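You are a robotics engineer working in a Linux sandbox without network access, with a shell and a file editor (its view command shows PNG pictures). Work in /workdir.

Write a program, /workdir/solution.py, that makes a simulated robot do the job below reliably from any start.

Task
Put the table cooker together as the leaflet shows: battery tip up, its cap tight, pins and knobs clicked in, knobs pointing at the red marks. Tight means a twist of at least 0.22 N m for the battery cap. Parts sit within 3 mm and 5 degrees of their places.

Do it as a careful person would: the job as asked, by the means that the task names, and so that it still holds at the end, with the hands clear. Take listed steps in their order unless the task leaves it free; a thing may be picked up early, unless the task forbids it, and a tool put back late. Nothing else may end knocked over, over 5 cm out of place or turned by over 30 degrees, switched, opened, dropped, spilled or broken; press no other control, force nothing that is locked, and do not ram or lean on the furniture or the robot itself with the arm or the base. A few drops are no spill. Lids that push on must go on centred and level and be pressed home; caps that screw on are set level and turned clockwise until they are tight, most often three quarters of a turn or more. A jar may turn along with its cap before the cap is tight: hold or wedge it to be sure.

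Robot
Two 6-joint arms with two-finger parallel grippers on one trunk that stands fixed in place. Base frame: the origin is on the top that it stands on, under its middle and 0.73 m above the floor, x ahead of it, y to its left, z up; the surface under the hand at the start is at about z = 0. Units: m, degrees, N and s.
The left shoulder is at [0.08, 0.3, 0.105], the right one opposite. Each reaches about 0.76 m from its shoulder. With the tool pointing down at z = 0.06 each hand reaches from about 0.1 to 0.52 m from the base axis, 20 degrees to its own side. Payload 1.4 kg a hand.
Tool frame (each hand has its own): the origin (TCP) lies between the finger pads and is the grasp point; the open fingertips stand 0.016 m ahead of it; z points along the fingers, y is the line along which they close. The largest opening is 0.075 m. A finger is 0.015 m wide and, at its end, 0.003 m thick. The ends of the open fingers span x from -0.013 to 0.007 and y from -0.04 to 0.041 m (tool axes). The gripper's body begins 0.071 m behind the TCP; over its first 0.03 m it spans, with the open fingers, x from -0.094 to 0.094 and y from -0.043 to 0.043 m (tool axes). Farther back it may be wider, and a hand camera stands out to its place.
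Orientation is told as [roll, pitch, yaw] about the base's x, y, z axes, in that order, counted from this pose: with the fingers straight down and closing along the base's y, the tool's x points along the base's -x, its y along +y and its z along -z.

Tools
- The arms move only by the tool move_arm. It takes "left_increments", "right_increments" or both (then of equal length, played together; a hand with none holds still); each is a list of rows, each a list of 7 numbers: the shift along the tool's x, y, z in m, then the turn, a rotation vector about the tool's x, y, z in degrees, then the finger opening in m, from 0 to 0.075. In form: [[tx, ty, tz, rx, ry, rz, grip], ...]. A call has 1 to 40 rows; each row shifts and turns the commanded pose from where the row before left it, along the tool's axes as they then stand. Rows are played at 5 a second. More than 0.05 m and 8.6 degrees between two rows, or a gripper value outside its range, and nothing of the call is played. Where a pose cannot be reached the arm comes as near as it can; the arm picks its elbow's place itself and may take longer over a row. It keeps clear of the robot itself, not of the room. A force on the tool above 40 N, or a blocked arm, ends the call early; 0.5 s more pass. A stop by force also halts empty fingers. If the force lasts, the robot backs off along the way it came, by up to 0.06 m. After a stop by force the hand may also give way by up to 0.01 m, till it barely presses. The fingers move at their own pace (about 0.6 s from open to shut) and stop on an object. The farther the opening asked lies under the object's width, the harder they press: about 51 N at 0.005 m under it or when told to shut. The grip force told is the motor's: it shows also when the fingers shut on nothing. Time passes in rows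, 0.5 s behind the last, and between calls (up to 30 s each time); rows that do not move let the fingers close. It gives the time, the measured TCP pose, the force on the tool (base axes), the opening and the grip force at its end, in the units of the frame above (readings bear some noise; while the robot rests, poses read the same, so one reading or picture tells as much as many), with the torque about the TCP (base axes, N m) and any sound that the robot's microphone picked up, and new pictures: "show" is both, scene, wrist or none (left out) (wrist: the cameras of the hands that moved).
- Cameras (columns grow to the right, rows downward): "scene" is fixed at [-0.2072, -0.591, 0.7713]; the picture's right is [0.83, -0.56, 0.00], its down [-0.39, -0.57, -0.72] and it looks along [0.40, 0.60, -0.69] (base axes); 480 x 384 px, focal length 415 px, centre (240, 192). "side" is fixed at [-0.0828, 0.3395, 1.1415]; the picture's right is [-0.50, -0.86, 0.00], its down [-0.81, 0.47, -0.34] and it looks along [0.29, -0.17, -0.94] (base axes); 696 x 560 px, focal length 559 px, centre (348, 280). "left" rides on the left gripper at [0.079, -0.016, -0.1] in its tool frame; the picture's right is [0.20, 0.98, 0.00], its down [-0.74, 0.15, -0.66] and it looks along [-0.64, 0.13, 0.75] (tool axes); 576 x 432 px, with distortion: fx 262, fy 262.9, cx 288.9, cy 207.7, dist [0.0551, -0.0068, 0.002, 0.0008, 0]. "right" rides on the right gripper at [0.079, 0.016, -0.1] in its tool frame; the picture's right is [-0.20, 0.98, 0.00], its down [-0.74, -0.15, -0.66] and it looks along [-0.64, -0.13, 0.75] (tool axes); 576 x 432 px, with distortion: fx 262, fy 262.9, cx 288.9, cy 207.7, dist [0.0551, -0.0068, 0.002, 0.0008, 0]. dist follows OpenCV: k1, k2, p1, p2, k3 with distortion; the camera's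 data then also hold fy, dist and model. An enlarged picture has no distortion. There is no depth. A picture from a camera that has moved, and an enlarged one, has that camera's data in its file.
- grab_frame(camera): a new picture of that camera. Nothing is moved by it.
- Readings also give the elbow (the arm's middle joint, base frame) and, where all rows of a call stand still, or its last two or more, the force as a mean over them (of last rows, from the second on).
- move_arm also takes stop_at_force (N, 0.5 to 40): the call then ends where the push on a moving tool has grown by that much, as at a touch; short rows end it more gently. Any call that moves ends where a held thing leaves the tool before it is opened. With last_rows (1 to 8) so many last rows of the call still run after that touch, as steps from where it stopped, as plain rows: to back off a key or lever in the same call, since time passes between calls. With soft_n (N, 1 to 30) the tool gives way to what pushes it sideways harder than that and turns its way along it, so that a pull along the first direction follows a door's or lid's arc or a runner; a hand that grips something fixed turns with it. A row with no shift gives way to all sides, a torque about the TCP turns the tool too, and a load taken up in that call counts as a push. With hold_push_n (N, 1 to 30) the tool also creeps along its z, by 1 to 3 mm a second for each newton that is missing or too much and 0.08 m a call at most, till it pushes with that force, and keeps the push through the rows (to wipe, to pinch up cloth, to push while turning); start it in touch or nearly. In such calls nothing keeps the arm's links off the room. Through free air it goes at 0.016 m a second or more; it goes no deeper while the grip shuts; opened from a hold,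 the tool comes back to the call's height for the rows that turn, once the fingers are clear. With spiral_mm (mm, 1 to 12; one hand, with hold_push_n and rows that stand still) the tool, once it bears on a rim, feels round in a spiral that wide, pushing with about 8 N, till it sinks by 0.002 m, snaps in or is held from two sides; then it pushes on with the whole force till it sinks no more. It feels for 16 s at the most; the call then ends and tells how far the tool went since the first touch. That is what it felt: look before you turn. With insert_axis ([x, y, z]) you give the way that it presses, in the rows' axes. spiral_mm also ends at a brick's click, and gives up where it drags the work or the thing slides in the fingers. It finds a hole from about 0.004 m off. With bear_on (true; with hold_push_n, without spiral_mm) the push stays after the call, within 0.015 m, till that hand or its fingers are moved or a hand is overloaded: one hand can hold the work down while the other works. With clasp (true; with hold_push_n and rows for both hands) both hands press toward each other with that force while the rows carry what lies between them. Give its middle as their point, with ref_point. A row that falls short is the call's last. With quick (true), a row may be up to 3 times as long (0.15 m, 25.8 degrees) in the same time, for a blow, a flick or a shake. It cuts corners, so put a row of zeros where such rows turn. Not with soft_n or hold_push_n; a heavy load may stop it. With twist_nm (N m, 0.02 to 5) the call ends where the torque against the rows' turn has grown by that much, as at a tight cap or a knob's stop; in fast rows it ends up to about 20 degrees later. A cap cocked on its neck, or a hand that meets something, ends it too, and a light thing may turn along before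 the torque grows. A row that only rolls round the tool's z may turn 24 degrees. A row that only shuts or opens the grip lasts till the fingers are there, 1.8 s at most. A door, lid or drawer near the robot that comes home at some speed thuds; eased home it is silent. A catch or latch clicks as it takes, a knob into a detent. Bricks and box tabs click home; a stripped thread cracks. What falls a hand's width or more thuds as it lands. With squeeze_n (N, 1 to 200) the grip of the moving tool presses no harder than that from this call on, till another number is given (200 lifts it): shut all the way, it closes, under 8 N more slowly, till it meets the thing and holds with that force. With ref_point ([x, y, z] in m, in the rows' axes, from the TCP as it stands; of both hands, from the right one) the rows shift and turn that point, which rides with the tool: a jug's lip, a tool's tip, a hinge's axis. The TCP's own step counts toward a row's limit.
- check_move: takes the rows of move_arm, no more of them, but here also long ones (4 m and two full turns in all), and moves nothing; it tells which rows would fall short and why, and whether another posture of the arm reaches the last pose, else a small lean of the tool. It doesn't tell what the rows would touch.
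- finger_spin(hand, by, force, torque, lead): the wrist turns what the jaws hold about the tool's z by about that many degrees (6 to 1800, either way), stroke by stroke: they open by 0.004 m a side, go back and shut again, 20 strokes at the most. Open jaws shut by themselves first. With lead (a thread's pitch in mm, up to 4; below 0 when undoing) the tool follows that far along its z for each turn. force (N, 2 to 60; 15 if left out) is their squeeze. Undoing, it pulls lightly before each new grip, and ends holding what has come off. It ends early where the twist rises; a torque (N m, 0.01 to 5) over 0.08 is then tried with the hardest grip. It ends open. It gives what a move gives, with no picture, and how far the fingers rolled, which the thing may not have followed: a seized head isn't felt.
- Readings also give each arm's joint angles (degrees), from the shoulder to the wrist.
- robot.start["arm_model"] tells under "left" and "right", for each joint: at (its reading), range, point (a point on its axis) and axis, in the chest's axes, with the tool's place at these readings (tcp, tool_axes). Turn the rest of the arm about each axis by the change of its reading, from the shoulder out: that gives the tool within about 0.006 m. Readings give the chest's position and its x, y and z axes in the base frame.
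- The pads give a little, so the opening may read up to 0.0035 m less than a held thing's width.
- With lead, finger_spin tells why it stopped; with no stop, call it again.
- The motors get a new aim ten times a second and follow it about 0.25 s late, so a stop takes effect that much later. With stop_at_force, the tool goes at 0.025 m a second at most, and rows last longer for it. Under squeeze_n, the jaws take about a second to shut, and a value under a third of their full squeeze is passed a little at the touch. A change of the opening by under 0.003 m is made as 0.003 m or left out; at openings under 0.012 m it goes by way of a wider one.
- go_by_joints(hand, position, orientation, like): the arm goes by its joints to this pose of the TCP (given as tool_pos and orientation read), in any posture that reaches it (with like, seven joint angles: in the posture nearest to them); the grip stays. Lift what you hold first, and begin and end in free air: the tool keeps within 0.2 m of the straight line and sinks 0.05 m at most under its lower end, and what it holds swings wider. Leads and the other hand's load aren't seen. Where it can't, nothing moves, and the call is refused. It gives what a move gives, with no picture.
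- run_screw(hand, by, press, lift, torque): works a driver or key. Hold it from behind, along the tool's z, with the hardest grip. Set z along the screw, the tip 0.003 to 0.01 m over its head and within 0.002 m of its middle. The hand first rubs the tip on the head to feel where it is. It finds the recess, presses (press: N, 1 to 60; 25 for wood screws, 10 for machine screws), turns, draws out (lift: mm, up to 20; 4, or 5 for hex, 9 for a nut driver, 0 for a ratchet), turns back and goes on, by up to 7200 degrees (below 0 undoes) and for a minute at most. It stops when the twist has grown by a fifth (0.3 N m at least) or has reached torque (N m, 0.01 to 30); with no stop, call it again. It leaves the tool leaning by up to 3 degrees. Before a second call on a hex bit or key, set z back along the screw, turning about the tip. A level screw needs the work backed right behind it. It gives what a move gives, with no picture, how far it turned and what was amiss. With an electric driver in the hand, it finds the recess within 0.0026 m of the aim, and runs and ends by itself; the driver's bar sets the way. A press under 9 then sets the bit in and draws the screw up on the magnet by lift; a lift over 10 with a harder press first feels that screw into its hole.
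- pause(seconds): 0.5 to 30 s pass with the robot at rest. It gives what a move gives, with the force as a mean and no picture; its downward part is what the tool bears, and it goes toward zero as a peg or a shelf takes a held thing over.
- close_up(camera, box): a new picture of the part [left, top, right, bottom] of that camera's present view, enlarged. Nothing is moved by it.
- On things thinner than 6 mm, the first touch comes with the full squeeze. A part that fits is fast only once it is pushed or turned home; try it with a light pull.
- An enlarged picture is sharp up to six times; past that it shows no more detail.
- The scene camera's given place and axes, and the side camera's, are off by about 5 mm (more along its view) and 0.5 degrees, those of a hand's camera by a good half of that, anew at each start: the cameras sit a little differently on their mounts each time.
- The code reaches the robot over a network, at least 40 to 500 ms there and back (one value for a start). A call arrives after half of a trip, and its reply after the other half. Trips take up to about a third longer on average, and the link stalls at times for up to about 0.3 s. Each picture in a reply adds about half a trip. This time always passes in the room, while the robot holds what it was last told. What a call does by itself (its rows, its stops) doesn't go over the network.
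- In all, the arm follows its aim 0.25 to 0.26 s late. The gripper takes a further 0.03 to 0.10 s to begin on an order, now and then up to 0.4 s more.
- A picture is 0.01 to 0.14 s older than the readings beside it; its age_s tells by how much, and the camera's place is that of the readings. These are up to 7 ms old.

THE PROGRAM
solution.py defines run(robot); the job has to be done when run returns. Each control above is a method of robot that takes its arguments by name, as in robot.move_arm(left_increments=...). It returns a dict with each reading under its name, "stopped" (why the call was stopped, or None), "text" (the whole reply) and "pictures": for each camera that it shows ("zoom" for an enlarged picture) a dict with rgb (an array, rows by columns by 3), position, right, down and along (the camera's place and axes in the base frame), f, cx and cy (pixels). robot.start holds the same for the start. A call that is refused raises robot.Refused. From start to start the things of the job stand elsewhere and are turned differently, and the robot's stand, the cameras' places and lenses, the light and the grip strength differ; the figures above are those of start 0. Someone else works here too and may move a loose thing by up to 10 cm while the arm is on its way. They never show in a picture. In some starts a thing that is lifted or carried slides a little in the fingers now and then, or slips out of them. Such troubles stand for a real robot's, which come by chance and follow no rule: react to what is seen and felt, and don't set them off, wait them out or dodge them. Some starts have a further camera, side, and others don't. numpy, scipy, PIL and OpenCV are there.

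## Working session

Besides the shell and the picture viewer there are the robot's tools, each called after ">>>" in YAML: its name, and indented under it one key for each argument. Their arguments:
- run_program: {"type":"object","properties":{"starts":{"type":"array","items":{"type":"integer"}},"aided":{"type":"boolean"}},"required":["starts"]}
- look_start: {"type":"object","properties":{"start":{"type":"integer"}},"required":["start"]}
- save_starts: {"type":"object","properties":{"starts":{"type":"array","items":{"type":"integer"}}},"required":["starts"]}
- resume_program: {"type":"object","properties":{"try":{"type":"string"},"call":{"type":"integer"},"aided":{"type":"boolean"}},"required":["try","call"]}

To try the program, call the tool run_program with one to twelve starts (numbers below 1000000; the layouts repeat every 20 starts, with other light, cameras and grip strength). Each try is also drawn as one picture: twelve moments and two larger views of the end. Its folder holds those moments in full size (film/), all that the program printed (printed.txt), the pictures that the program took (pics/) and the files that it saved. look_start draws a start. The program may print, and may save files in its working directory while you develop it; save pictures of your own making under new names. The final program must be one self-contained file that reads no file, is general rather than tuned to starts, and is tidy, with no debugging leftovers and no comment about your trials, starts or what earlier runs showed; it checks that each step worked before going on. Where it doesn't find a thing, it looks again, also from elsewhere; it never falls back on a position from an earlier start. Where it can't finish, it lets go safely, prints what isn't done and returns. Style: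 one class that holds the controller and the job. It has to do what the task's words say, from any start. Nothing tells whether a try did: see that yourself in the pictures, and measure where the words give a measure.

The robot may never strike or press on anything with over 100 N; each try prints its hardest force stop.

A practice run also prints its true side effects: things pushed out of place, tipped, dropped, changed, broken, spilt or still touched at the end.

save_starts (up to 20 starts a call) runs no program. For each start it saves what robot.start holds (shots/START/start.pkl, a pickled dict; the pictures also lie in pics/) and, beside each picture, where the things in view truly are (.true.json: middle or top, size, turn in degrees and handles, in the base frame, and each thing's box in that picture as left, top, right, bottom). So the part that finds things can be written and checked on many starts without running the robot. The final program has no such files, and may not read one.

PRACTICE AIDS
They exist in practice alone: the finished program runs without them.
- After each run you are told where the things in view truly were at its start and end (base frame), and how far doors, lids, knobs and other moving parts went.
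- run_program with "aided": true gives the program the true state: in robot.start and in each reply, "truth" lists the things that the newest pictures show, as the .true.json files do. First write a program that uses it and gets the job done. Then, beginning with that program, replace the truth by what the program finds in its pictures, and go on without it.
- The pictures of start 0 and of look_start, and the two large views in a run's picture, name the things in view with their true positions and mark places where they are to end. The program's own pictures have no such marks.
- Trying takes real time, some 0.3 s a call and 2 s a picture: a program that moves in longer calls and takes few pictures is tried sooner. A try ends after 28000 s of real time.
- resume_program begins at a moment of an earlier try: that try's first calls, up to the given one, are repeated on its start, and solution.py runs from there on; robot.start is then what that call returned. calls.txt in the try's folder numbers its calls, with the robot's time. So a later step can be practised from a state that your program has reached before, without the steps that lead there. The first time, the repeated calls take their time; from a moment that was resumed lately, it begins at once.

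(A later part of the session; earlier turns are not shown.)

View /workdir/runs/023_start106/film.png

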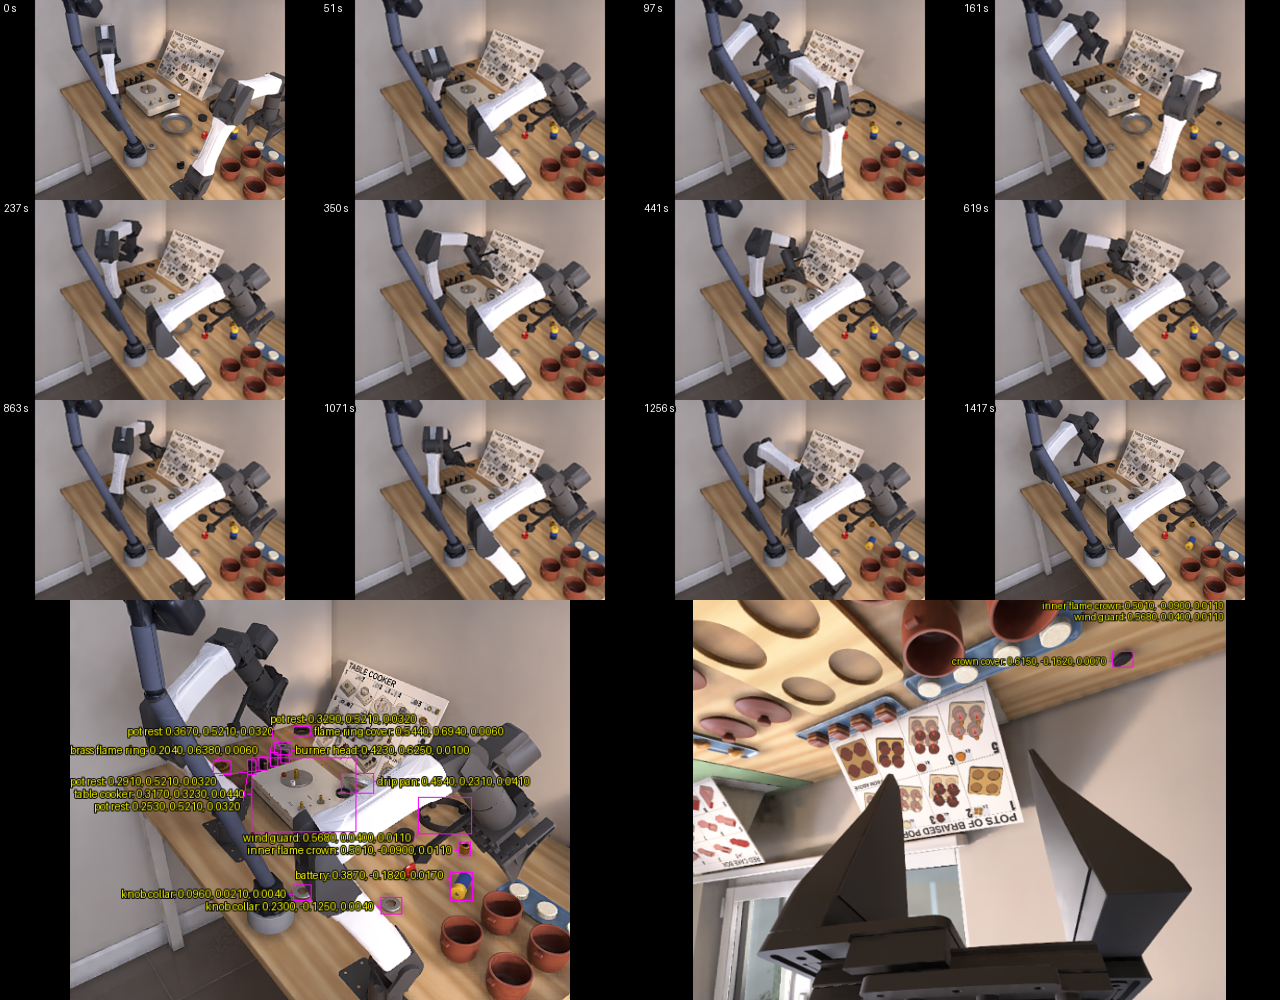

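```bash
cd /workdir/dev; python lg.py 023_start106 144 168 -v | cut -c1-170; grep FOUND ../runs/023_start106/log.txt | cut -c1-90 | sed -n '1,3p;16p'; sed -n 155,165p ../runs/023_start106/calls.txt | cut -c1-200; cat ovl.py raw.py
```

```text
144 < search None
144 > fit_part drip pan[289.7 68.1 0.0 yaw -0.0 tilt 0.0] 
144 * drip pan left final=True c0.9 t-29 [289.7 68.1 0.0 yaw 40.0 tilt 0.0] -> [318.5 359.2 56.0 yaw 105.6 tilt 0.0]
144 > approach 
150 match drip pan v150 merit 0.70 score 0.84
150 < sight_part [288.2 64.5 -0.1 yaw -0.0 tilt 0.3]
151 settle x1 [-0.1 2. -0.4 -0.5 0.1 0. ]
152 settle x1 [-0.2 1.4 -0.6 -0.2 -0. -0.2]
153 match drip pan v153 merit 0.68 score 0.85
153 < sight_part [287.3 64.3 -0.2 yaw -0.0 tilt 0.4]
154 settle x1 [-0.1 0.1 -0.3 0.2 0. 0.1]
154 < approach [287.3 64.3 -0.2 yaw -0.0 tilt 0.4]
155 grip 0.0 2.7 59.4
157 match drip pan v157 merit 0.69 score 0.85
157 load change [-2.4 -1. 1.8 -1.6 -0.1 0. ] vs plan (tool) [-2.3 1.5 -1.8] opening 2.7
157 < pick True
160 STOPPED stopped in row 11 (left hand): the held thing left the tool; the commanded pose is now the measured one
160 ! put: RuntimeError('the left arm was held up: stopped in row 11 (left hand): the held thing left the tool; the commanded pose is now the measured one')
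160 ! advance: RuntimeError('the left arm was held up: stopped in row 11 (left hand): the held thing left the tool; the commanded pose is now the measured one')
160 > recover 
162 grip 12.0 12.1 0.1
163 > search_cooker drip pan 
163 > look_at [0.4 0.23 0.06] 
166 < look_at left
167 match drip pan v167 merit 0.26 score 0.33
167 > search arr(200, 304) (drip pan) 

 144 FOUND cooker[318.5 359.2 0.0 yaw -4.4 tilt 0.0]
 144 FOUND rack[322.4 529.7 0.0 yaw -0.2 tilt 0.0]
 144 FOUND drip pan[289.7 68.1 0.0 yaw -0.0 tilt 0.0]
 144 FOUND battery[441.0 -166.9 0.0 yaw -0.0 tilt 0.0]
155 321.6 s move_arm
156 324.4 s move_arm
157 324.6 s close_up
158 325.9 s go_by_joints
159 326.5 s check_move
160 329.8 s move_arm
161 330.9 s move_arm
162 332.0 s move_arm
163 334.3 s move_arm
164 335.3 s go_by_joints
165 335.5 s check_move
import sys,glob,cv2;sys.path.insert(0,'/workdir/dev')
from show import sheet
"""ovl.py RUN s:n s:n ..."""
F=[min(glob.glob(f'/workdir/runs/{sys.argv[1]}*start{a.split(":")[0]}/ov/*.jpg'),key=lambda f:abs(int(f[-8:-4])+.1-int(a.split(":")[1]))) for a in sys.argv[2:]];w=576 if len(F)<7 else 432
sheet([cv2.imread(f)[:,:,::-1] for f in F],'/tmp/a.png',min(len(F),1750//w),(w,w*3//4))
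import sys,glob;sys.path.insert(0,'/workdir/dev')
from debug import *
from show import sheet
"""raw.py RUN s:n ...: raw snapshots"""
I=[]
for a in sys.argv[2:]:
    s,n=a.split(':');f=min(glob.glob(f'/workdir/runs/{sys.argv[1]}*start{s}/snap/*.pkl'),key=lambda f:abs(int(f[-8:-4])+.1-int(n)))
    I.append(gam(pickle.load(open(f,'rb'))[1].rgb,.55))
w=576 if len(I)<7 else 432
sheet(I,'/tmp/a.png',min(len(I),1750//w),(w,w*3//4))
```

```bash
cd /workdir/dev; python lg.py 023_start79 169 240 -v | cut -c1-150; python ovl.py 023 79:175 79:184 79:192 79:198 79:199 79:214 79:215 79:234
```

```text
169 SEATED drip pan v169 score 0.77 [-0.7 -1. -1.1 -0. 0. 0. ]
169 < check_seat True
169 > fit_part copper pin[185.0 422.3 0.0 yaw 110.3 tilt 69.2] 
169 * copper pin left final=True c5.5 t-45 [185.0 422.3 0.0 yaw -23.9 tilt 69.2] -> [242.7 230.3 62.0 yaw 110.0 tilt 0.0]
169 > approach 
175 match copper pin v175 merit 0.83 score 0.85
175 < sight_part [183.7 418.2 2.9 yaw 110.3 tilt 70.0]
176 match flame ring v176 merit 0.84 score 0.87
176 < sight_part [183.4 433.7 2.3 yaw 0.0 tilt 0.3]
176 * hemmed 1 False
177 settle x1 [-0.6 0.7 -1. -0.2 0.1 0.1]
179 settle x2 [1.7 2.1 0.5 -0.3 0.4 0.4]
180 match copper pin v180 merit 0.83 score 0.88
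180 < sight_part [184.4 419.3 3.6 yaw 110.3 tilt 70.0]
183 settle x3 [1.9 3.1 0.9 -0.6 0.4 0.3]
183 < approach [184.4 419.3 3.6 yaw 110.3 tilt 70.0]
184 grip 0.0 9.3 54.7
186 match copper pin v186 merit 0.80 score 0.92
186 load change [-4. -1.6 0.6 -5. 2.4 0.1] vs plan (tool) [5.4 -1.3 3.4] opening 9.0
186 < pick True
186 * held final=True c1.5 [242.7 230.3 62.0 yaw -150.0 tilt 0.0]
190 match copper pin v190 merit 0.74 score 0.93
190 load change [-0.1 0.1 -0.1 0.3 0.1 -0.1] vs plan (tool) [5.4 -1.2 3.6] opening 9.0
191 < sight_seat [241.6 229.5 61.0 yaw -150.2 tilt 0.0]
192 lower 27.0 -> 23.5 [0.6 -0. 23.5 -0.2 0.2 -0.4] F [-1.9, 2.3, -1.0]
194 settle x2 [-0.3 -1.9 -0. -0.3 -0.1 0.1]
195 match copper pin v195 merit 0.72 score 0.93
195 load change [-0. 0.1 0.1 0.3 0. 0. ] vs plan (tool) [5.5 -1.1 3.6] opening 9.0
196 < sight_seat [241.6 230.0 61.2 yaw -150.1 tilt 0.2]
197 settle x1 [0.3 -0.2 1. 0.3 -0.2 0.1]
198 lower 7.0 -> 8.6 [-0.9 -0.3 8.6 0.3 0.2 -0. ] F [0.1, 0.2, -1.7]
199 lower 6.6 -> 7.1 [-0.7 -0.3 7.1 0. 0.3 0. ] F [0.8, -0.5, 1.1]
200 lower 5.1 -> 6.2 [-1. -0.4 6.2 0.2 0.3 0. ] F [-0.9, 0.4, 2.4]
201 lower 4.2 -> 5.5 [-1. -0.6 5.5 0.2 0.4 -0.1] F [0.3, 1.9, 1.6]
204 < feel_round 0.00629
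205 lower 4.3 -> 5.1 [0.2 -0.5 5.1 -0. 0.1 -0. ] F [-3.4, -0.5, 3.3]
206 lower 3.1 -> 5.1 [0.2 -0.4 5.1 0. -0.1 -0.1] F [-2.9, -1.9, 3.8]
210 pressed F [-0.4, -1.9, 19.8] lead [0.02 1.19 3.04 -5.54 19.52 -0.26]
211 < press False
211 > touch_up left 0.003918 
212 lower 15.0 -> 14.3 [0.8 0.4 14.3 -0.1 -0.5 -0. ] F [-0.2, -0.8, 1.1]
213 settle x1 [-0.9 -0.4 1.3 -0.3 0.1 0.1]
214 match copper pin v214 merit 0.73 score 0.92
214 load change [-3.7 1.6 -2.8 3.6 5.8 -0.1] vs plan (tool) [8.4 -0.1 4.8] opening 7.7
215 < sight_seat [241.6 229.4 61.0 yaw -150.2 tilt 0.2]
218 settle x3 [-0.2 -0.3 0.7 -0. 0. -0. ]
219 STOPPED stopped in row 6 (left hand): the held thing left the tool; the commanded pose is now the measured one
219 {'thud'}
219 ! feed: RuntimeError('the left arm was held up: stopped in row 6 (left hand): the held thing left the tool; the commanded pose is now the measured
219 ! insert: RuntimeError('the left arm was held up: stopped in row 6 (left hand): the held thing left the tool; the commanded pose is now the measur
219 ! put: RuntimeError('the left arm was held up: stopped in row 6 (left hand): the held thing left the tool; the commanded pose is now the measured 
219 ! advance: RuntimeError('the left arm was held up: stopped in row 6 (left hand): the held thing left the tool; the commanded pose is now the measu
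219 > recover 
221 grip 12.0 12.1 0.0
222 > search_cooker copper pin 
222 > look_at [0.24 0.23 0.06] 
225 < look_at left
226 match copper pin v226 merit 0.17 score 0.51
226 > search arr(200, 304) (copper pin) 
235 match copper pin v235 merit 0.83 score 0.84
235 * copper pin 0.005 left final=False c7.6 t-90 [391.9 71.5 5.5 yaw 49.6 tilt 90.0] -> [317.3 -33.7 5.5 yaw -43.4 tilt 90.0]
235 > approach 
239 match copper pin v239 merit 0.00 score 0.00
239 < pick False
239 > search_cooker copper pin 
239 > search arr(200, 304) (copper pin) 
```

View /tmp/a.png

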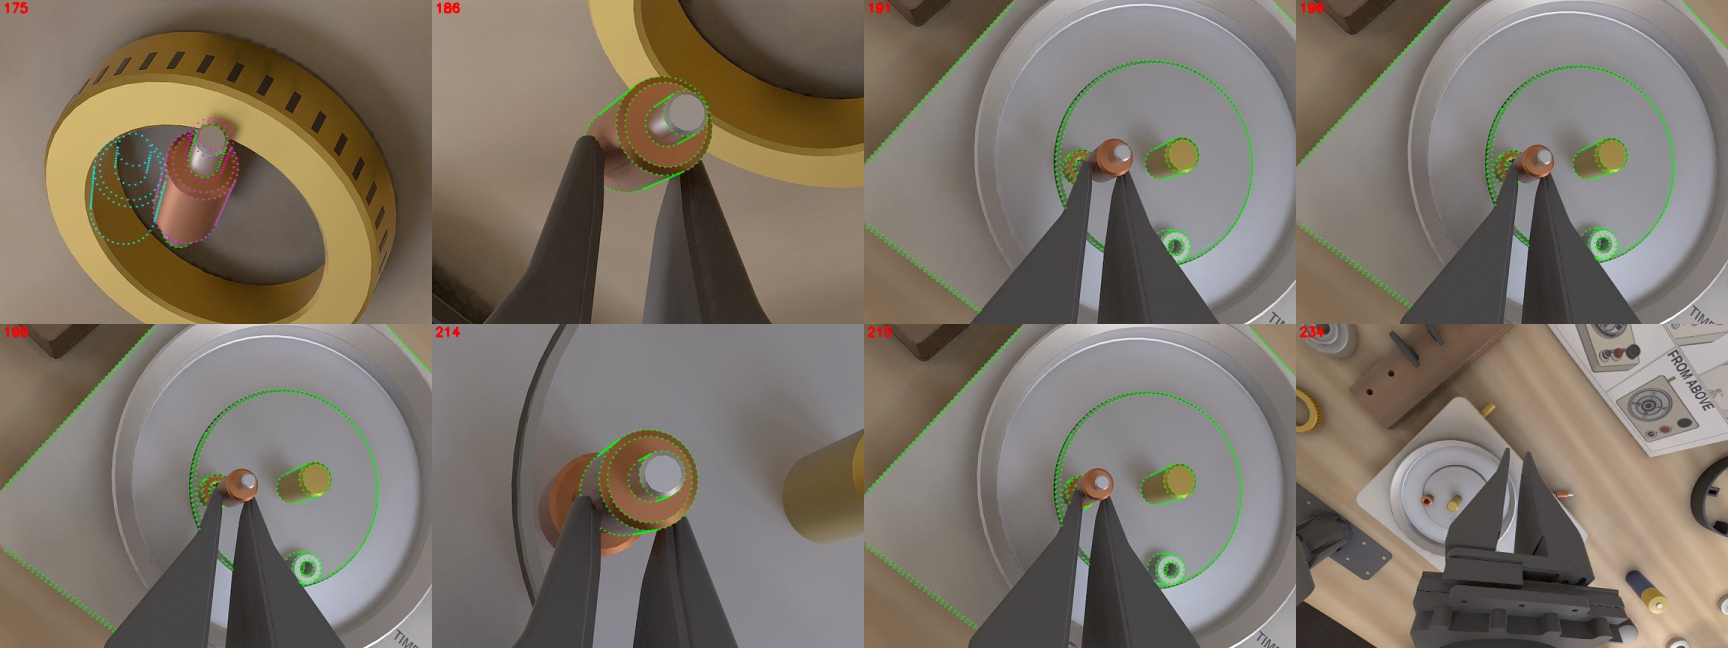

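```bash
cd /workdir/dev; python lg.py 023_start104 169 222 -v | cut -c1-150; python ovl.py 023 104:198 104:199 104:204 104:207 104:212 104:217
```

```text
169 SEATED drip pan v169 score 0.79 [0.8 -2.1 -1.1 -0.1 -0.1 0. ]
169 < check_seat True
169 > fit_part copper pin[427.3 623.4 5.5 yaw -164.5 tilt 90.0] 
169 * copper pin left final=False c0.1 t-80 [427.3 623.4 5.5 yaw -47.9 tilt 90.0] -> [203.2 638.1 5.5 yaw 16.6 tilt 90.0]
169 > approach 
173 match copper pin v173 merit 0.78 score 0.80
173 < sight_part [422.9 624.5 5.1 yaw 16.0 tilt 90.3]
175 settle x2 [2.1 0.7 -2.1 0. 0.5 -0. ]
176 settle x1 [1.4 0.6 1.3 0. 0.4 0.1]
177 match copper pin v177 merit 0.88 score 0.88
177 < sight_part [423.1 623.7 7.0 yaw -162.9 tilt 89.8]
180 settle x3 [0.4 0. 0.9 -0.1 0.2 -0.1]
180 < approach [423.1 623.7 7.0 yaw -162.9 tilt 89.8]
181 grip 0.0 9.5 57.8
183 match copper pin v183 merit 0.82 score 0.87
183 load change [-0.2 0.1 0.1 0.1 -0. 0. ] vs plan (tool) [0.6 0.1 1.1] opening 9.5
183 < pick True
187 match copper pin v187 merit 0.82 score 0.84
187 load change [0.1 0. -0.1 -0. -0.2 0. ] vs plan (tool) [0.5 0.2 1.1] opening 9.5
188 settle x1 [0.9 -0.2 1.2 0.2 -0.2 0. ]
189 lower 6.0 -> 4.5 [4.5 0.4 1. 0.2 0.2 -0. ] F [-0.7, -1.4, -0.9]
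190 lower 2.0 -> 1.7 [1.7 0.4 1.7 0.1 0.3 -0.1] F [-1.1, -3.1, -1.1]
191 lower -2.0 -> 1.0 [1. 0.9 1.3 0. 0.1 -0. ] F [-0.7, -2.8, 0.4]
193 grip 18.0 17.5 0.0
194 * copper pin left final=True c3.9 t-45 [203.2 638.1 5.5 yaw 16.6 tilt 90.0] -> [340.1 387.0 62.0 yaw 137.5 tilt 0.0]
194 > approach 
198 match copper pin v198 merit 0.76 score 0.78
198 < sight_part [201.2 637.7 8.3 yaw -99.9 tilt 90.4]
199 match burner head v199 merit 0.63 score 0.73
199 < sight_part [188.1 552.5 2.4 yaw 0.0 tilt 0.5]
199 * hemmed 1 True
199 < pick False
199 * copper pin left final=True c3.9 t-45 [201.2 637.7 5.5 yaw 16.8 tilt 90.0] -> [340.1 387.0 62.0 yaw 137.5 tilt 0.0]
199 > approach 
203 match copper pin v203 merit 0.75 score 0.77
203 < sight_part [201.2 638.1 8.4 yaw 80.2 tilt 90.4]
204 settle x1 [-0.3 0.1 1. 0.1 -0.1 0. ]
205 settle x1 [-1.4 -0.2 -0.1 0.1 -0.2 0. ]
206 match copper pin v206 merit 0.39 score 0.50
207 < pick False
207 > search_cooker copper pin 
207 > search arr(200, 304) (copper pin) 
212 match copper pin v212 merit 0.74 score 0.75
212 * copper pin left final=True c3.9 t-45 [202.2 635.8 5.5 yaw 16.7 tilt 90.0] -> [340.1 387.0 62.0 yaw 137.5 tilt 0.0]
212 > approach 
216 match copper pin v216 merit 0.74 score 0.79
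216 < sight_part [201.7 638.4 8.2 yaw 80.1 tilt 90.4]
217 settle x1 [0.5 0. -0.2 -0. -0.1 0. ]
218 settle x1 [1.3 0.5 -0.5 -0. 0.1 0. ]
219 match copper pin v219 merit 0.22 score 0.28
220 < pick False
220 > search_cooker copper pin 
220 > search arr(200, 304) (copper pin) 
```

View /tmp/a.png

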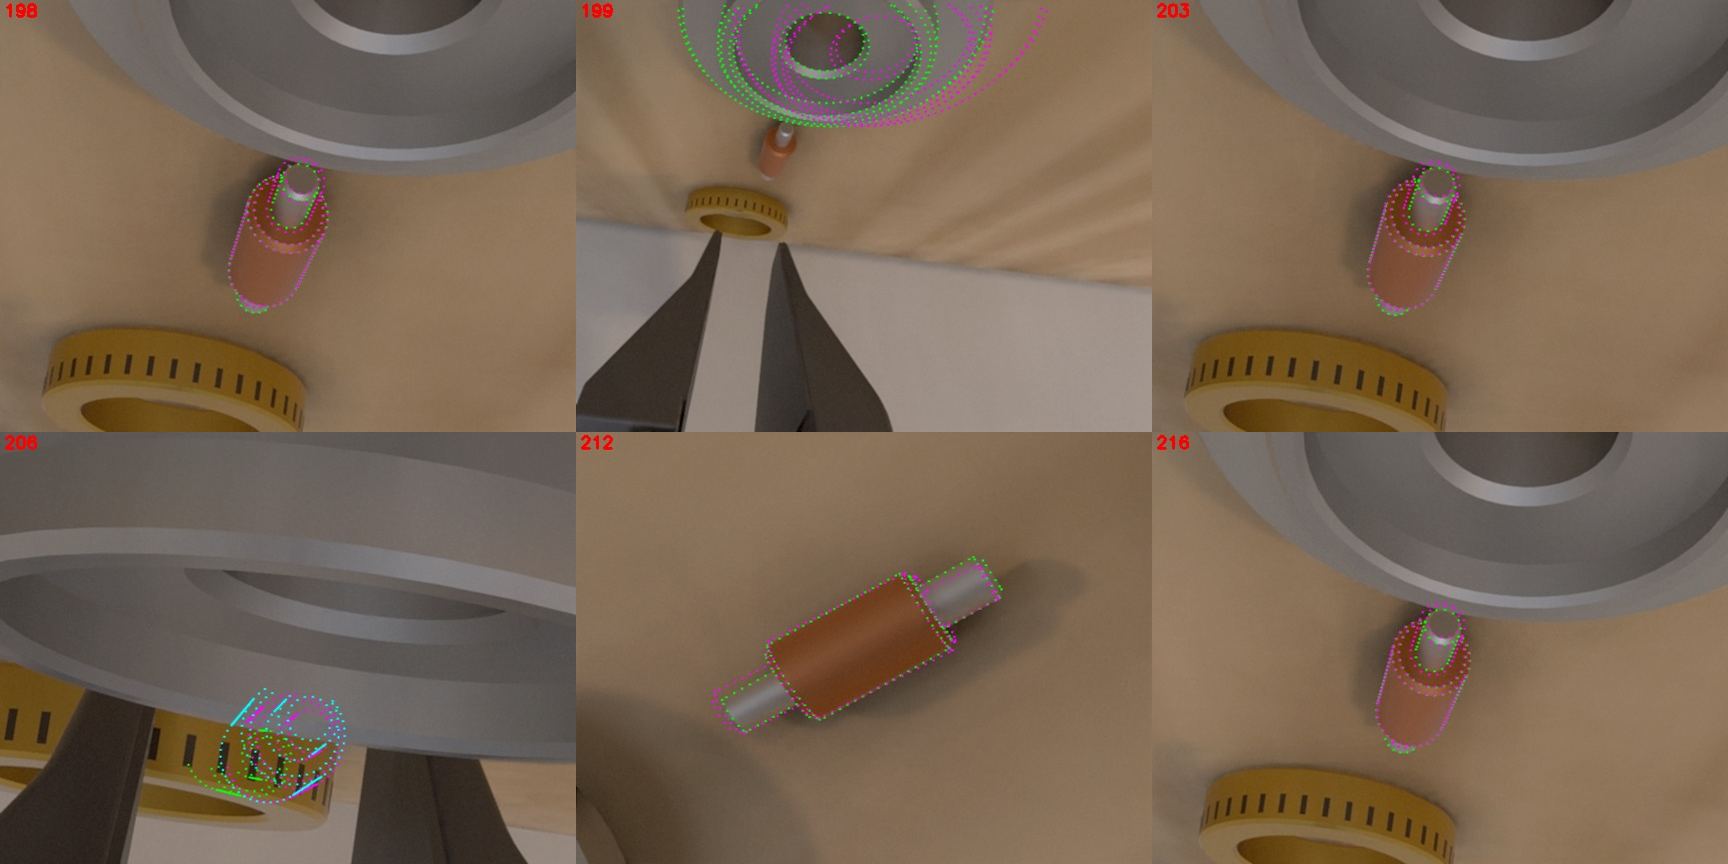

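```bash
cd /workdir/dev; for s in 111 118; do echo "== $s"; python lg.py 023_start$s | cut -c1-2600; done
```

```text
== 111
78 > search arr(200, 304) list19  | 151 *drip pan right F c0.2 t27 | 184 chk v184 0.77 [0.8 3.7 2.5 -2.8 0.7 0. ] | 184 *copper pin left f c4.1 t120 | 211 *copper pin left F c3.9 t-45 | 241 < feel_round 0.005539 | 260 < feel_round 0.004802 | 265 {'snap'} | 271 ok | 271 *white pin left f c1.6 t100 | 298 *white pin right F c4.4 t-45 | 330 < feel_round 0.007542 | 347 < feel_round 0.007978 | 366 {'snap'} | 372 ok | 372 *burner head left F c1.3 t0 | 404 < feel_round 0.02265 | 417 < feel_round 0.02285 | 429 < feel_round 0.02252 | 442 < feel_round 0.02227 | 444 ! insert: ('the burner head does not go in') | 446 *held f c0.0 [140.0 100.0 0.0 yaw -100.0 tilt 0.0] | 459 *burner head left F c0.4 t10 | 489 ok | 489 *flame ring left F c2.7 t-30 | 517 < feel_round 0.0001336 | 523 ok | 523 *crown right F c3.6 t-38 | 532 STOPPED  40 N  | 532 ! approach: ('the right arm was held up:  40 N  | 534 *crown right F c4.1 t30 | 561 ! put: ('the right arm does not reach that far') | 562 *crown left F c1.7 t10 | 575 STOPPED stopped in row 7 (left hand): the held thing left the tool | 575 ! pick: ('the left arm was held up: stopped in row 7 (left hand): the held thing left the tool') | 578 > search_cooker crown  | 578 > search arr(200, 304) (crown)  | 730 > search_cooker crown  | 730 > search arr(200, 304) (crown)  | 882 > search_cooker crown  | 882 > search arr(200, 304) (crown)  | 1042 ! advance: LookupError('the crown is nowhere to be seen') | 
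== 118
70 > search arr(200, 304) list19  | 204 *drip pan right F c0.2 t27 | 236 ok | 236 *copper pin left f c2.4 t-100 | 243 *hemmed 1 True | 243 < pick False | 243 *flame ring left f c0.2 t-10 | 248 *hemmed 1 False | 267 *copper pin left f c0.0 t-110 | 271 < pick False | 271 > search_cooker copper pin  | 271 > search arr(200, 304) (copper pin)  | 277 *copper pin left f c0.0 t-90 | 301 *copper pin left F c4.3 t-45 | 332 < feel_round 0.006125 | 337 {'snap'} | 343 ok | 343 *white pin left f c1.8 t110 | 367 *white pin right F c3.8 t-45 | 399 < feel_round 0.006679 | 404 {'snap'} | 410 ok | 410 *burner head left F c1.2 t-20 | 446 ok | 446 *flame ring left F c0.4 t-10 | 448 ! approach: ('the left arm cannot get to the flame ring') | 450 *flame ring left F c0.8 t-20 | 452 ! approach: ('the left arm cannot get to the flame ring') | 454 *flame ring left F c1.0 t0 | 456 ! approach: ('the left arm cannot get to the flame ring') | 458 *flame ring left F c1.7 t-30 | 460 ! approach: ('the left arm cannot get to the flame ring') | 461 *flame ring left F c1.7 t20 | 463 ! approach: ('the left arm cannot get to the flame ring') | 464 *flame ring left F c2.8 t10 | 466 ! approach: ('the left arm cannot get to the flame ring') | 467 *flame ring left F c3.6 t30 | 469 ! approach: ('the left arm cannot get to the flame ring') | 470 *flame ring left F c3.7 t-38 | 472 ! approach: ('the left arm cannot get to the flame ring') | 473 *flame ring left F c4.0 t-10 | 475 ! approach: ('the left arm cannot get to the flame ring') | 476 *flame ring left F c4.1 t20 | 482 EXTRA {'left OOR': "row 5 (row 5: the arm would meet the robot's body; short by 0.003 m and 1.0 degrees)"} | 487 EXTRA {'left OOR': "row 2 (row 2: the arm would meet the robot's body; short by 0.003 m and 1.0 degrees)"} | 510 ok | 510 *crown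 right F c4.9 t-30 | 547 ok | 547 *ring cover left F c1.1 t10 | 579 ok | 579 *crown cover right F c4.1 t-30 | 586 *hemmed 1 False | 615 chk v615 0.64 [-2.5 3. 14.8 7.8 2.7 0. ] | 620 ok | 620 *wind guard right F c4.8 t30 | 634 *held F c3.6 [340.4 168.8 57.3 yaw 128.3 tilt 0.0] | 638 *held F c3.7 [340.4 168.8 57.3 yaw 128.3 tilt 0.0] | 651 STOPPED stopped in row 6 (right hand): the held thing left the tool | 651 ! insert: ('the right arm was held up: stopped in row 6 (right hand): the held thing left the tool') | 654 > search_cooker wind guard  | 658 > search arr(200, 304) (wind guard)  | 816 > search_cooker wind guard  | 822 > search arr(200, 304) (wind guard)  | 980 > search_cooker wind guard  | 986 > search arr(200, 304) (wind guard)  | 1147 ! advance: LookupError('the wind guard is nowhere 
```

```bash
cd /workdir/dev; python lg.py 023_start111 168 184 -v | cut -c1-150;  python lg.py 023_start111 385 404 -v | cut -c1-150; python lg.py 023_start111 523 578 -v | cut -c1-260; python ovl.py 023 111:175 111:184 111:396 111:528 111:531 111:556 111:567 111:571
```

```text
168 match drip pan v168 merit 0.56 score 0.72
168 match drip pan v168 merit 0.56 score 0.72
168 load change [-0.1 0. 0. -0.1 -0.1 0. ] vs plan (tool) [-2.4 1.3 -1.4] opening 3.1
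169 < sight_seat [316.3 172.4 55.3 yaw 145.0 tilt 0.1]
170 lower 33.0 -> 23.4 [-1. 9.3 23.4 2.1 0.3 0.2] F [-2.1, -4.5, -2.5]
172 settle x2 [0.5 -3. 5.4 -1.1 -0.2 -0.1]
173 match drip pan v173 merit 0.56 score 0.72
173 match drip pan v173 merit 0.56 score 0.72
173 load change [0.1 0. -0.2 0.1 -0. -0. ] vs plan (tool) [-2.3 1.2 -1.3] opening 3.1
174 < sight_seat [316.9 171.9 56.2 yaw 145.1 tilt 0.2]
177 settle x3 [0.7 -1.5 0.7 -0.2 0. 0. ]
178 lower 13.0 -> 11.8 [-0.3 1.2 11.8 0.3 -0. -0.1] F [-1.0, -1.4, -1.7]
179 lower 9.8 -> 1.1 [0.6 6.7 1.2 1.6 -0.1 -0. ] F [-2.2, -3.6, -2.0]
179 < insert None
181 grip 12.1 12.1 0.0
183 < sight_seat [316.3 172.1 55.2 yaw 145.0 tilt 0.1]
184 SEATED drip pan v184 score 0.77 [0.8 3.7 2.5 -2.8 0.7 0. ]
184 < check_seat True
184 > fit_part copper pin[543.5 476.2 5.5 yaw 47.0 tilt 90.0] 
184 * copper pin left final=False c4.1 t120 [543.5 476.2 5.5 yaw 47.0 tilt 90.0] -> [138.4 -100.0 5.5 yaw 180.0 tilt 90.0]
184 > approach 

385 grip 0.0 53.7 51.0
387 match burner head v387 merit 0.65 score 0.84
387 load change [0.1 0.2 -0.1 0.1 -0. 0. ] vs plan (tool) [0.6 0.2 -0.1] opening 53.7
387 < pick True
391 match burner head v391 merit 0.63 score 0.82
391 load change [0. -0. -0.1 -0.1 -0.1 0. ] vs plan (tool) [0.5 0.2 -0. ] opening 53.7
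392 < sight_seat [307.1 168.8 63.3 yaw -93.8 tilt 2.9]
393 lower 44.0 -> 42.0 [-1.7 -1.8 42.1 -0.6 -0. -0.1] F [-2.9, 1.7, -2.9]
395 settle x2 [-0.4 -0.9 0.2 -0. 0.1 -0.2]
396 match burner head v396 merit 0.65 score 0.84
396 load change [0. 0. -0. 0. -0. -0.] vs plan (tool) [0.5 0.2 -0. ] opening 53.7
397 < sight_seat [308.2 169.2 63.2 yaw -93.5 tilt 2.7]
398 settle x1 [-0. 0.1 0.4 0.1 -0.1 0.1]
399 lower 24.0 -> 23.6 [-1.5 0.9 23.5 0.1 0.1 0.1] F [0.2, -0.7, -1.5]
400 lower 21.6 -> 22.4 [-1. 0.7 22.4 0.1 -0. 0. ] F [0.3, -0.2, 2.2]
401 lower 20.4 -> 22.3 [-0.8 0.8 22.3 0.2 -0. 0. ] F [0.6, -1.2, 2.5]
404 < feel_round 0.02265

523 SEATED flame ring v523 score 0.89 [0.7 0.8 -1.4 -1.7 0.3 0. ]
523 < check_seat True
523 > fit_part crown[300.0 -408.0 0.0 yaw -0.0 tilt 0.0] 
523 * crown right final=True c3.6 t-38 [300.0 -408.0 0.0 yaw -150.0 tilt 0.0] -> [314.7 171.7 77.0 yaw -54.9 tilt 0.0]
523 > approach 
529 match crown v529 merit 0.89 score 0.92
529 < sight_part [300.5 -412.3 1.0 yaw -0.0 tilt 0.3]
531 settle x2 [-17.2 -8.9 14.2 2.8 -2.5 2.2]
532 STOPPED  40 N 
532 ! approach: RuntimeError('the right arm was held up:  40 N 
532 ! pick: RuntimeError('the right arm was held up:  40 N 
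532 ! advance: RuntimeError('the right arm was held up:  40 N 
532 > recover 
534 * crown right final=True c4.1 t30 [300.0 -408.0 0.0 yaw 10.0 tilt 0.0] -> [314.7 171.7 77.0 yaw 65.1 tilt 0.0]
534 > approach 
538 match crown v538 merit 0.79 score 0.85
538 < sight_part [304.0 -409.2 2.5 yaw -0.0 tilt 0.6]
540 settle x2 [-2.8 -0.1 -3.1 0.2 -0.7 -0.2]
541 settle x1 [-0.6 -0.6 -0.3 -0.1 -0.3 0.1]
542 match crown v542 merit 0.80 score 0.87
542 < sight_part [303.8 -409.6 2.7 yaw -0.0 tilt 0.6]
543 settle x1 [-0.4 -0. -0.7 -0.1 -0.2 0. ]
543 < approach [303.8 -409.6 2.7 yaw -0.0 tilt 0.6]
544 grip 0.0 24.6 51.4
546 match crown v546 merit 0.81 score 0.88
546 load change [-0. -0.3 -0.2 -0. -0. -0. ] vs plan (tool) [-0.4 -0.3 -0.5] opening 24.6
546 < pick True
550 match crown v550 merit 0.80 score 0.85
550 load change [-0. -0.1 0. -0.2 -0. 0. ] vs plan (tool) [-0.4 -0.3 -0.5] opening 24.6
551 < sight_seat [313.2 172.4 76.3 yaw 65.6 tilt 0.4]
552 lower 28.0 -> 20.4 [-4.6 -2.9 20.4 0.1 1.6 0.1] F [-2.3, -4.6, -4.3]
554 settle x2 [0.6 0.2 3.4 -0.1 -0.5 0.1]
555 match crown v555 merit 0.75 score 0.86
555 load change [0.6 0. 0.4 0.1 -2.6 -0. ] vs plan (tool) [-1.2 -0.3 -0.6] opening 24.6
556 < sight_seat [314.0 172.3 77.6 yaw 65.5 tilt 0.6]
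557 settle x1 [0.4 0.1 0.9 -0. -0. -0.1]
558 lower 8.0 -> 9.9 [1.5 -0.3 9.8 -0.1 -0.2 0. ] F [3.0, 6.3, 3.3]
559 lower 7.9 -> -0.1 [-1. -1.1 -0.1 -0.1 0.9 -0. ] F [-4.2, -9.7, -5.9]
561 grip 33.0 32.6 0.1
561 ! put: RuntimeError('the right arm does not reach that far')
561 ! advance: RuntimeError('the right arm does not reach that far')
561 > recover 
562 * crown left final=True c1.7 t10 [314.7 171.7 77.0 yaw -24.9 tilt 0.0] -> [314.7 171.7 77.0 yaw -24.9 tilt 0.0]
562 > approach 
568 match crown v568 merit 0.82 score 0.86
568 < sight_part [314.5 170.6 76.2 yaw 65.1 tilt 0.2]
570 settle x2 [1.9 1.8 1.2 -0.5 0.5 -0.1]
571 settle x1 [-0.2 -0.1 0.3 -0.1 0.1 -0. ]
572 match crown v572 merit 0.85 score 0.89
572 < sight_part [314.7 171.3 76.3 yaw 65.1 tilt 0.1]
573 settle x1 [0. 0.3 -0.5 -0.1 0.1 -0. ]
573 < approach [314.7 171.3 76.3 yaw 65.1 tilt 0.1]
574 grip 0.0 24.6 51.1
575 STOPPED stopped in row 7 (left hand): the held thing left the tool; the commanded pose is now the measured one
575 ! pick: RuntimeError('the left arm was held up: stopped in row 7 (left hand): the held thing left the tool; the commanded pose is now the measured one')
575 ! advance: RuntimeError('the left arm was held up: stopped in row 7 (left hand): the held thing left the tool; the commanded pose is now the measured one')
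575 > recover 
577 grip 12.0 12.1 0.0
578 > search_cooker crown 
578 > look_at [0.32 0.17 0.06] 
578 > search arr(200, 304) (crown) 
```

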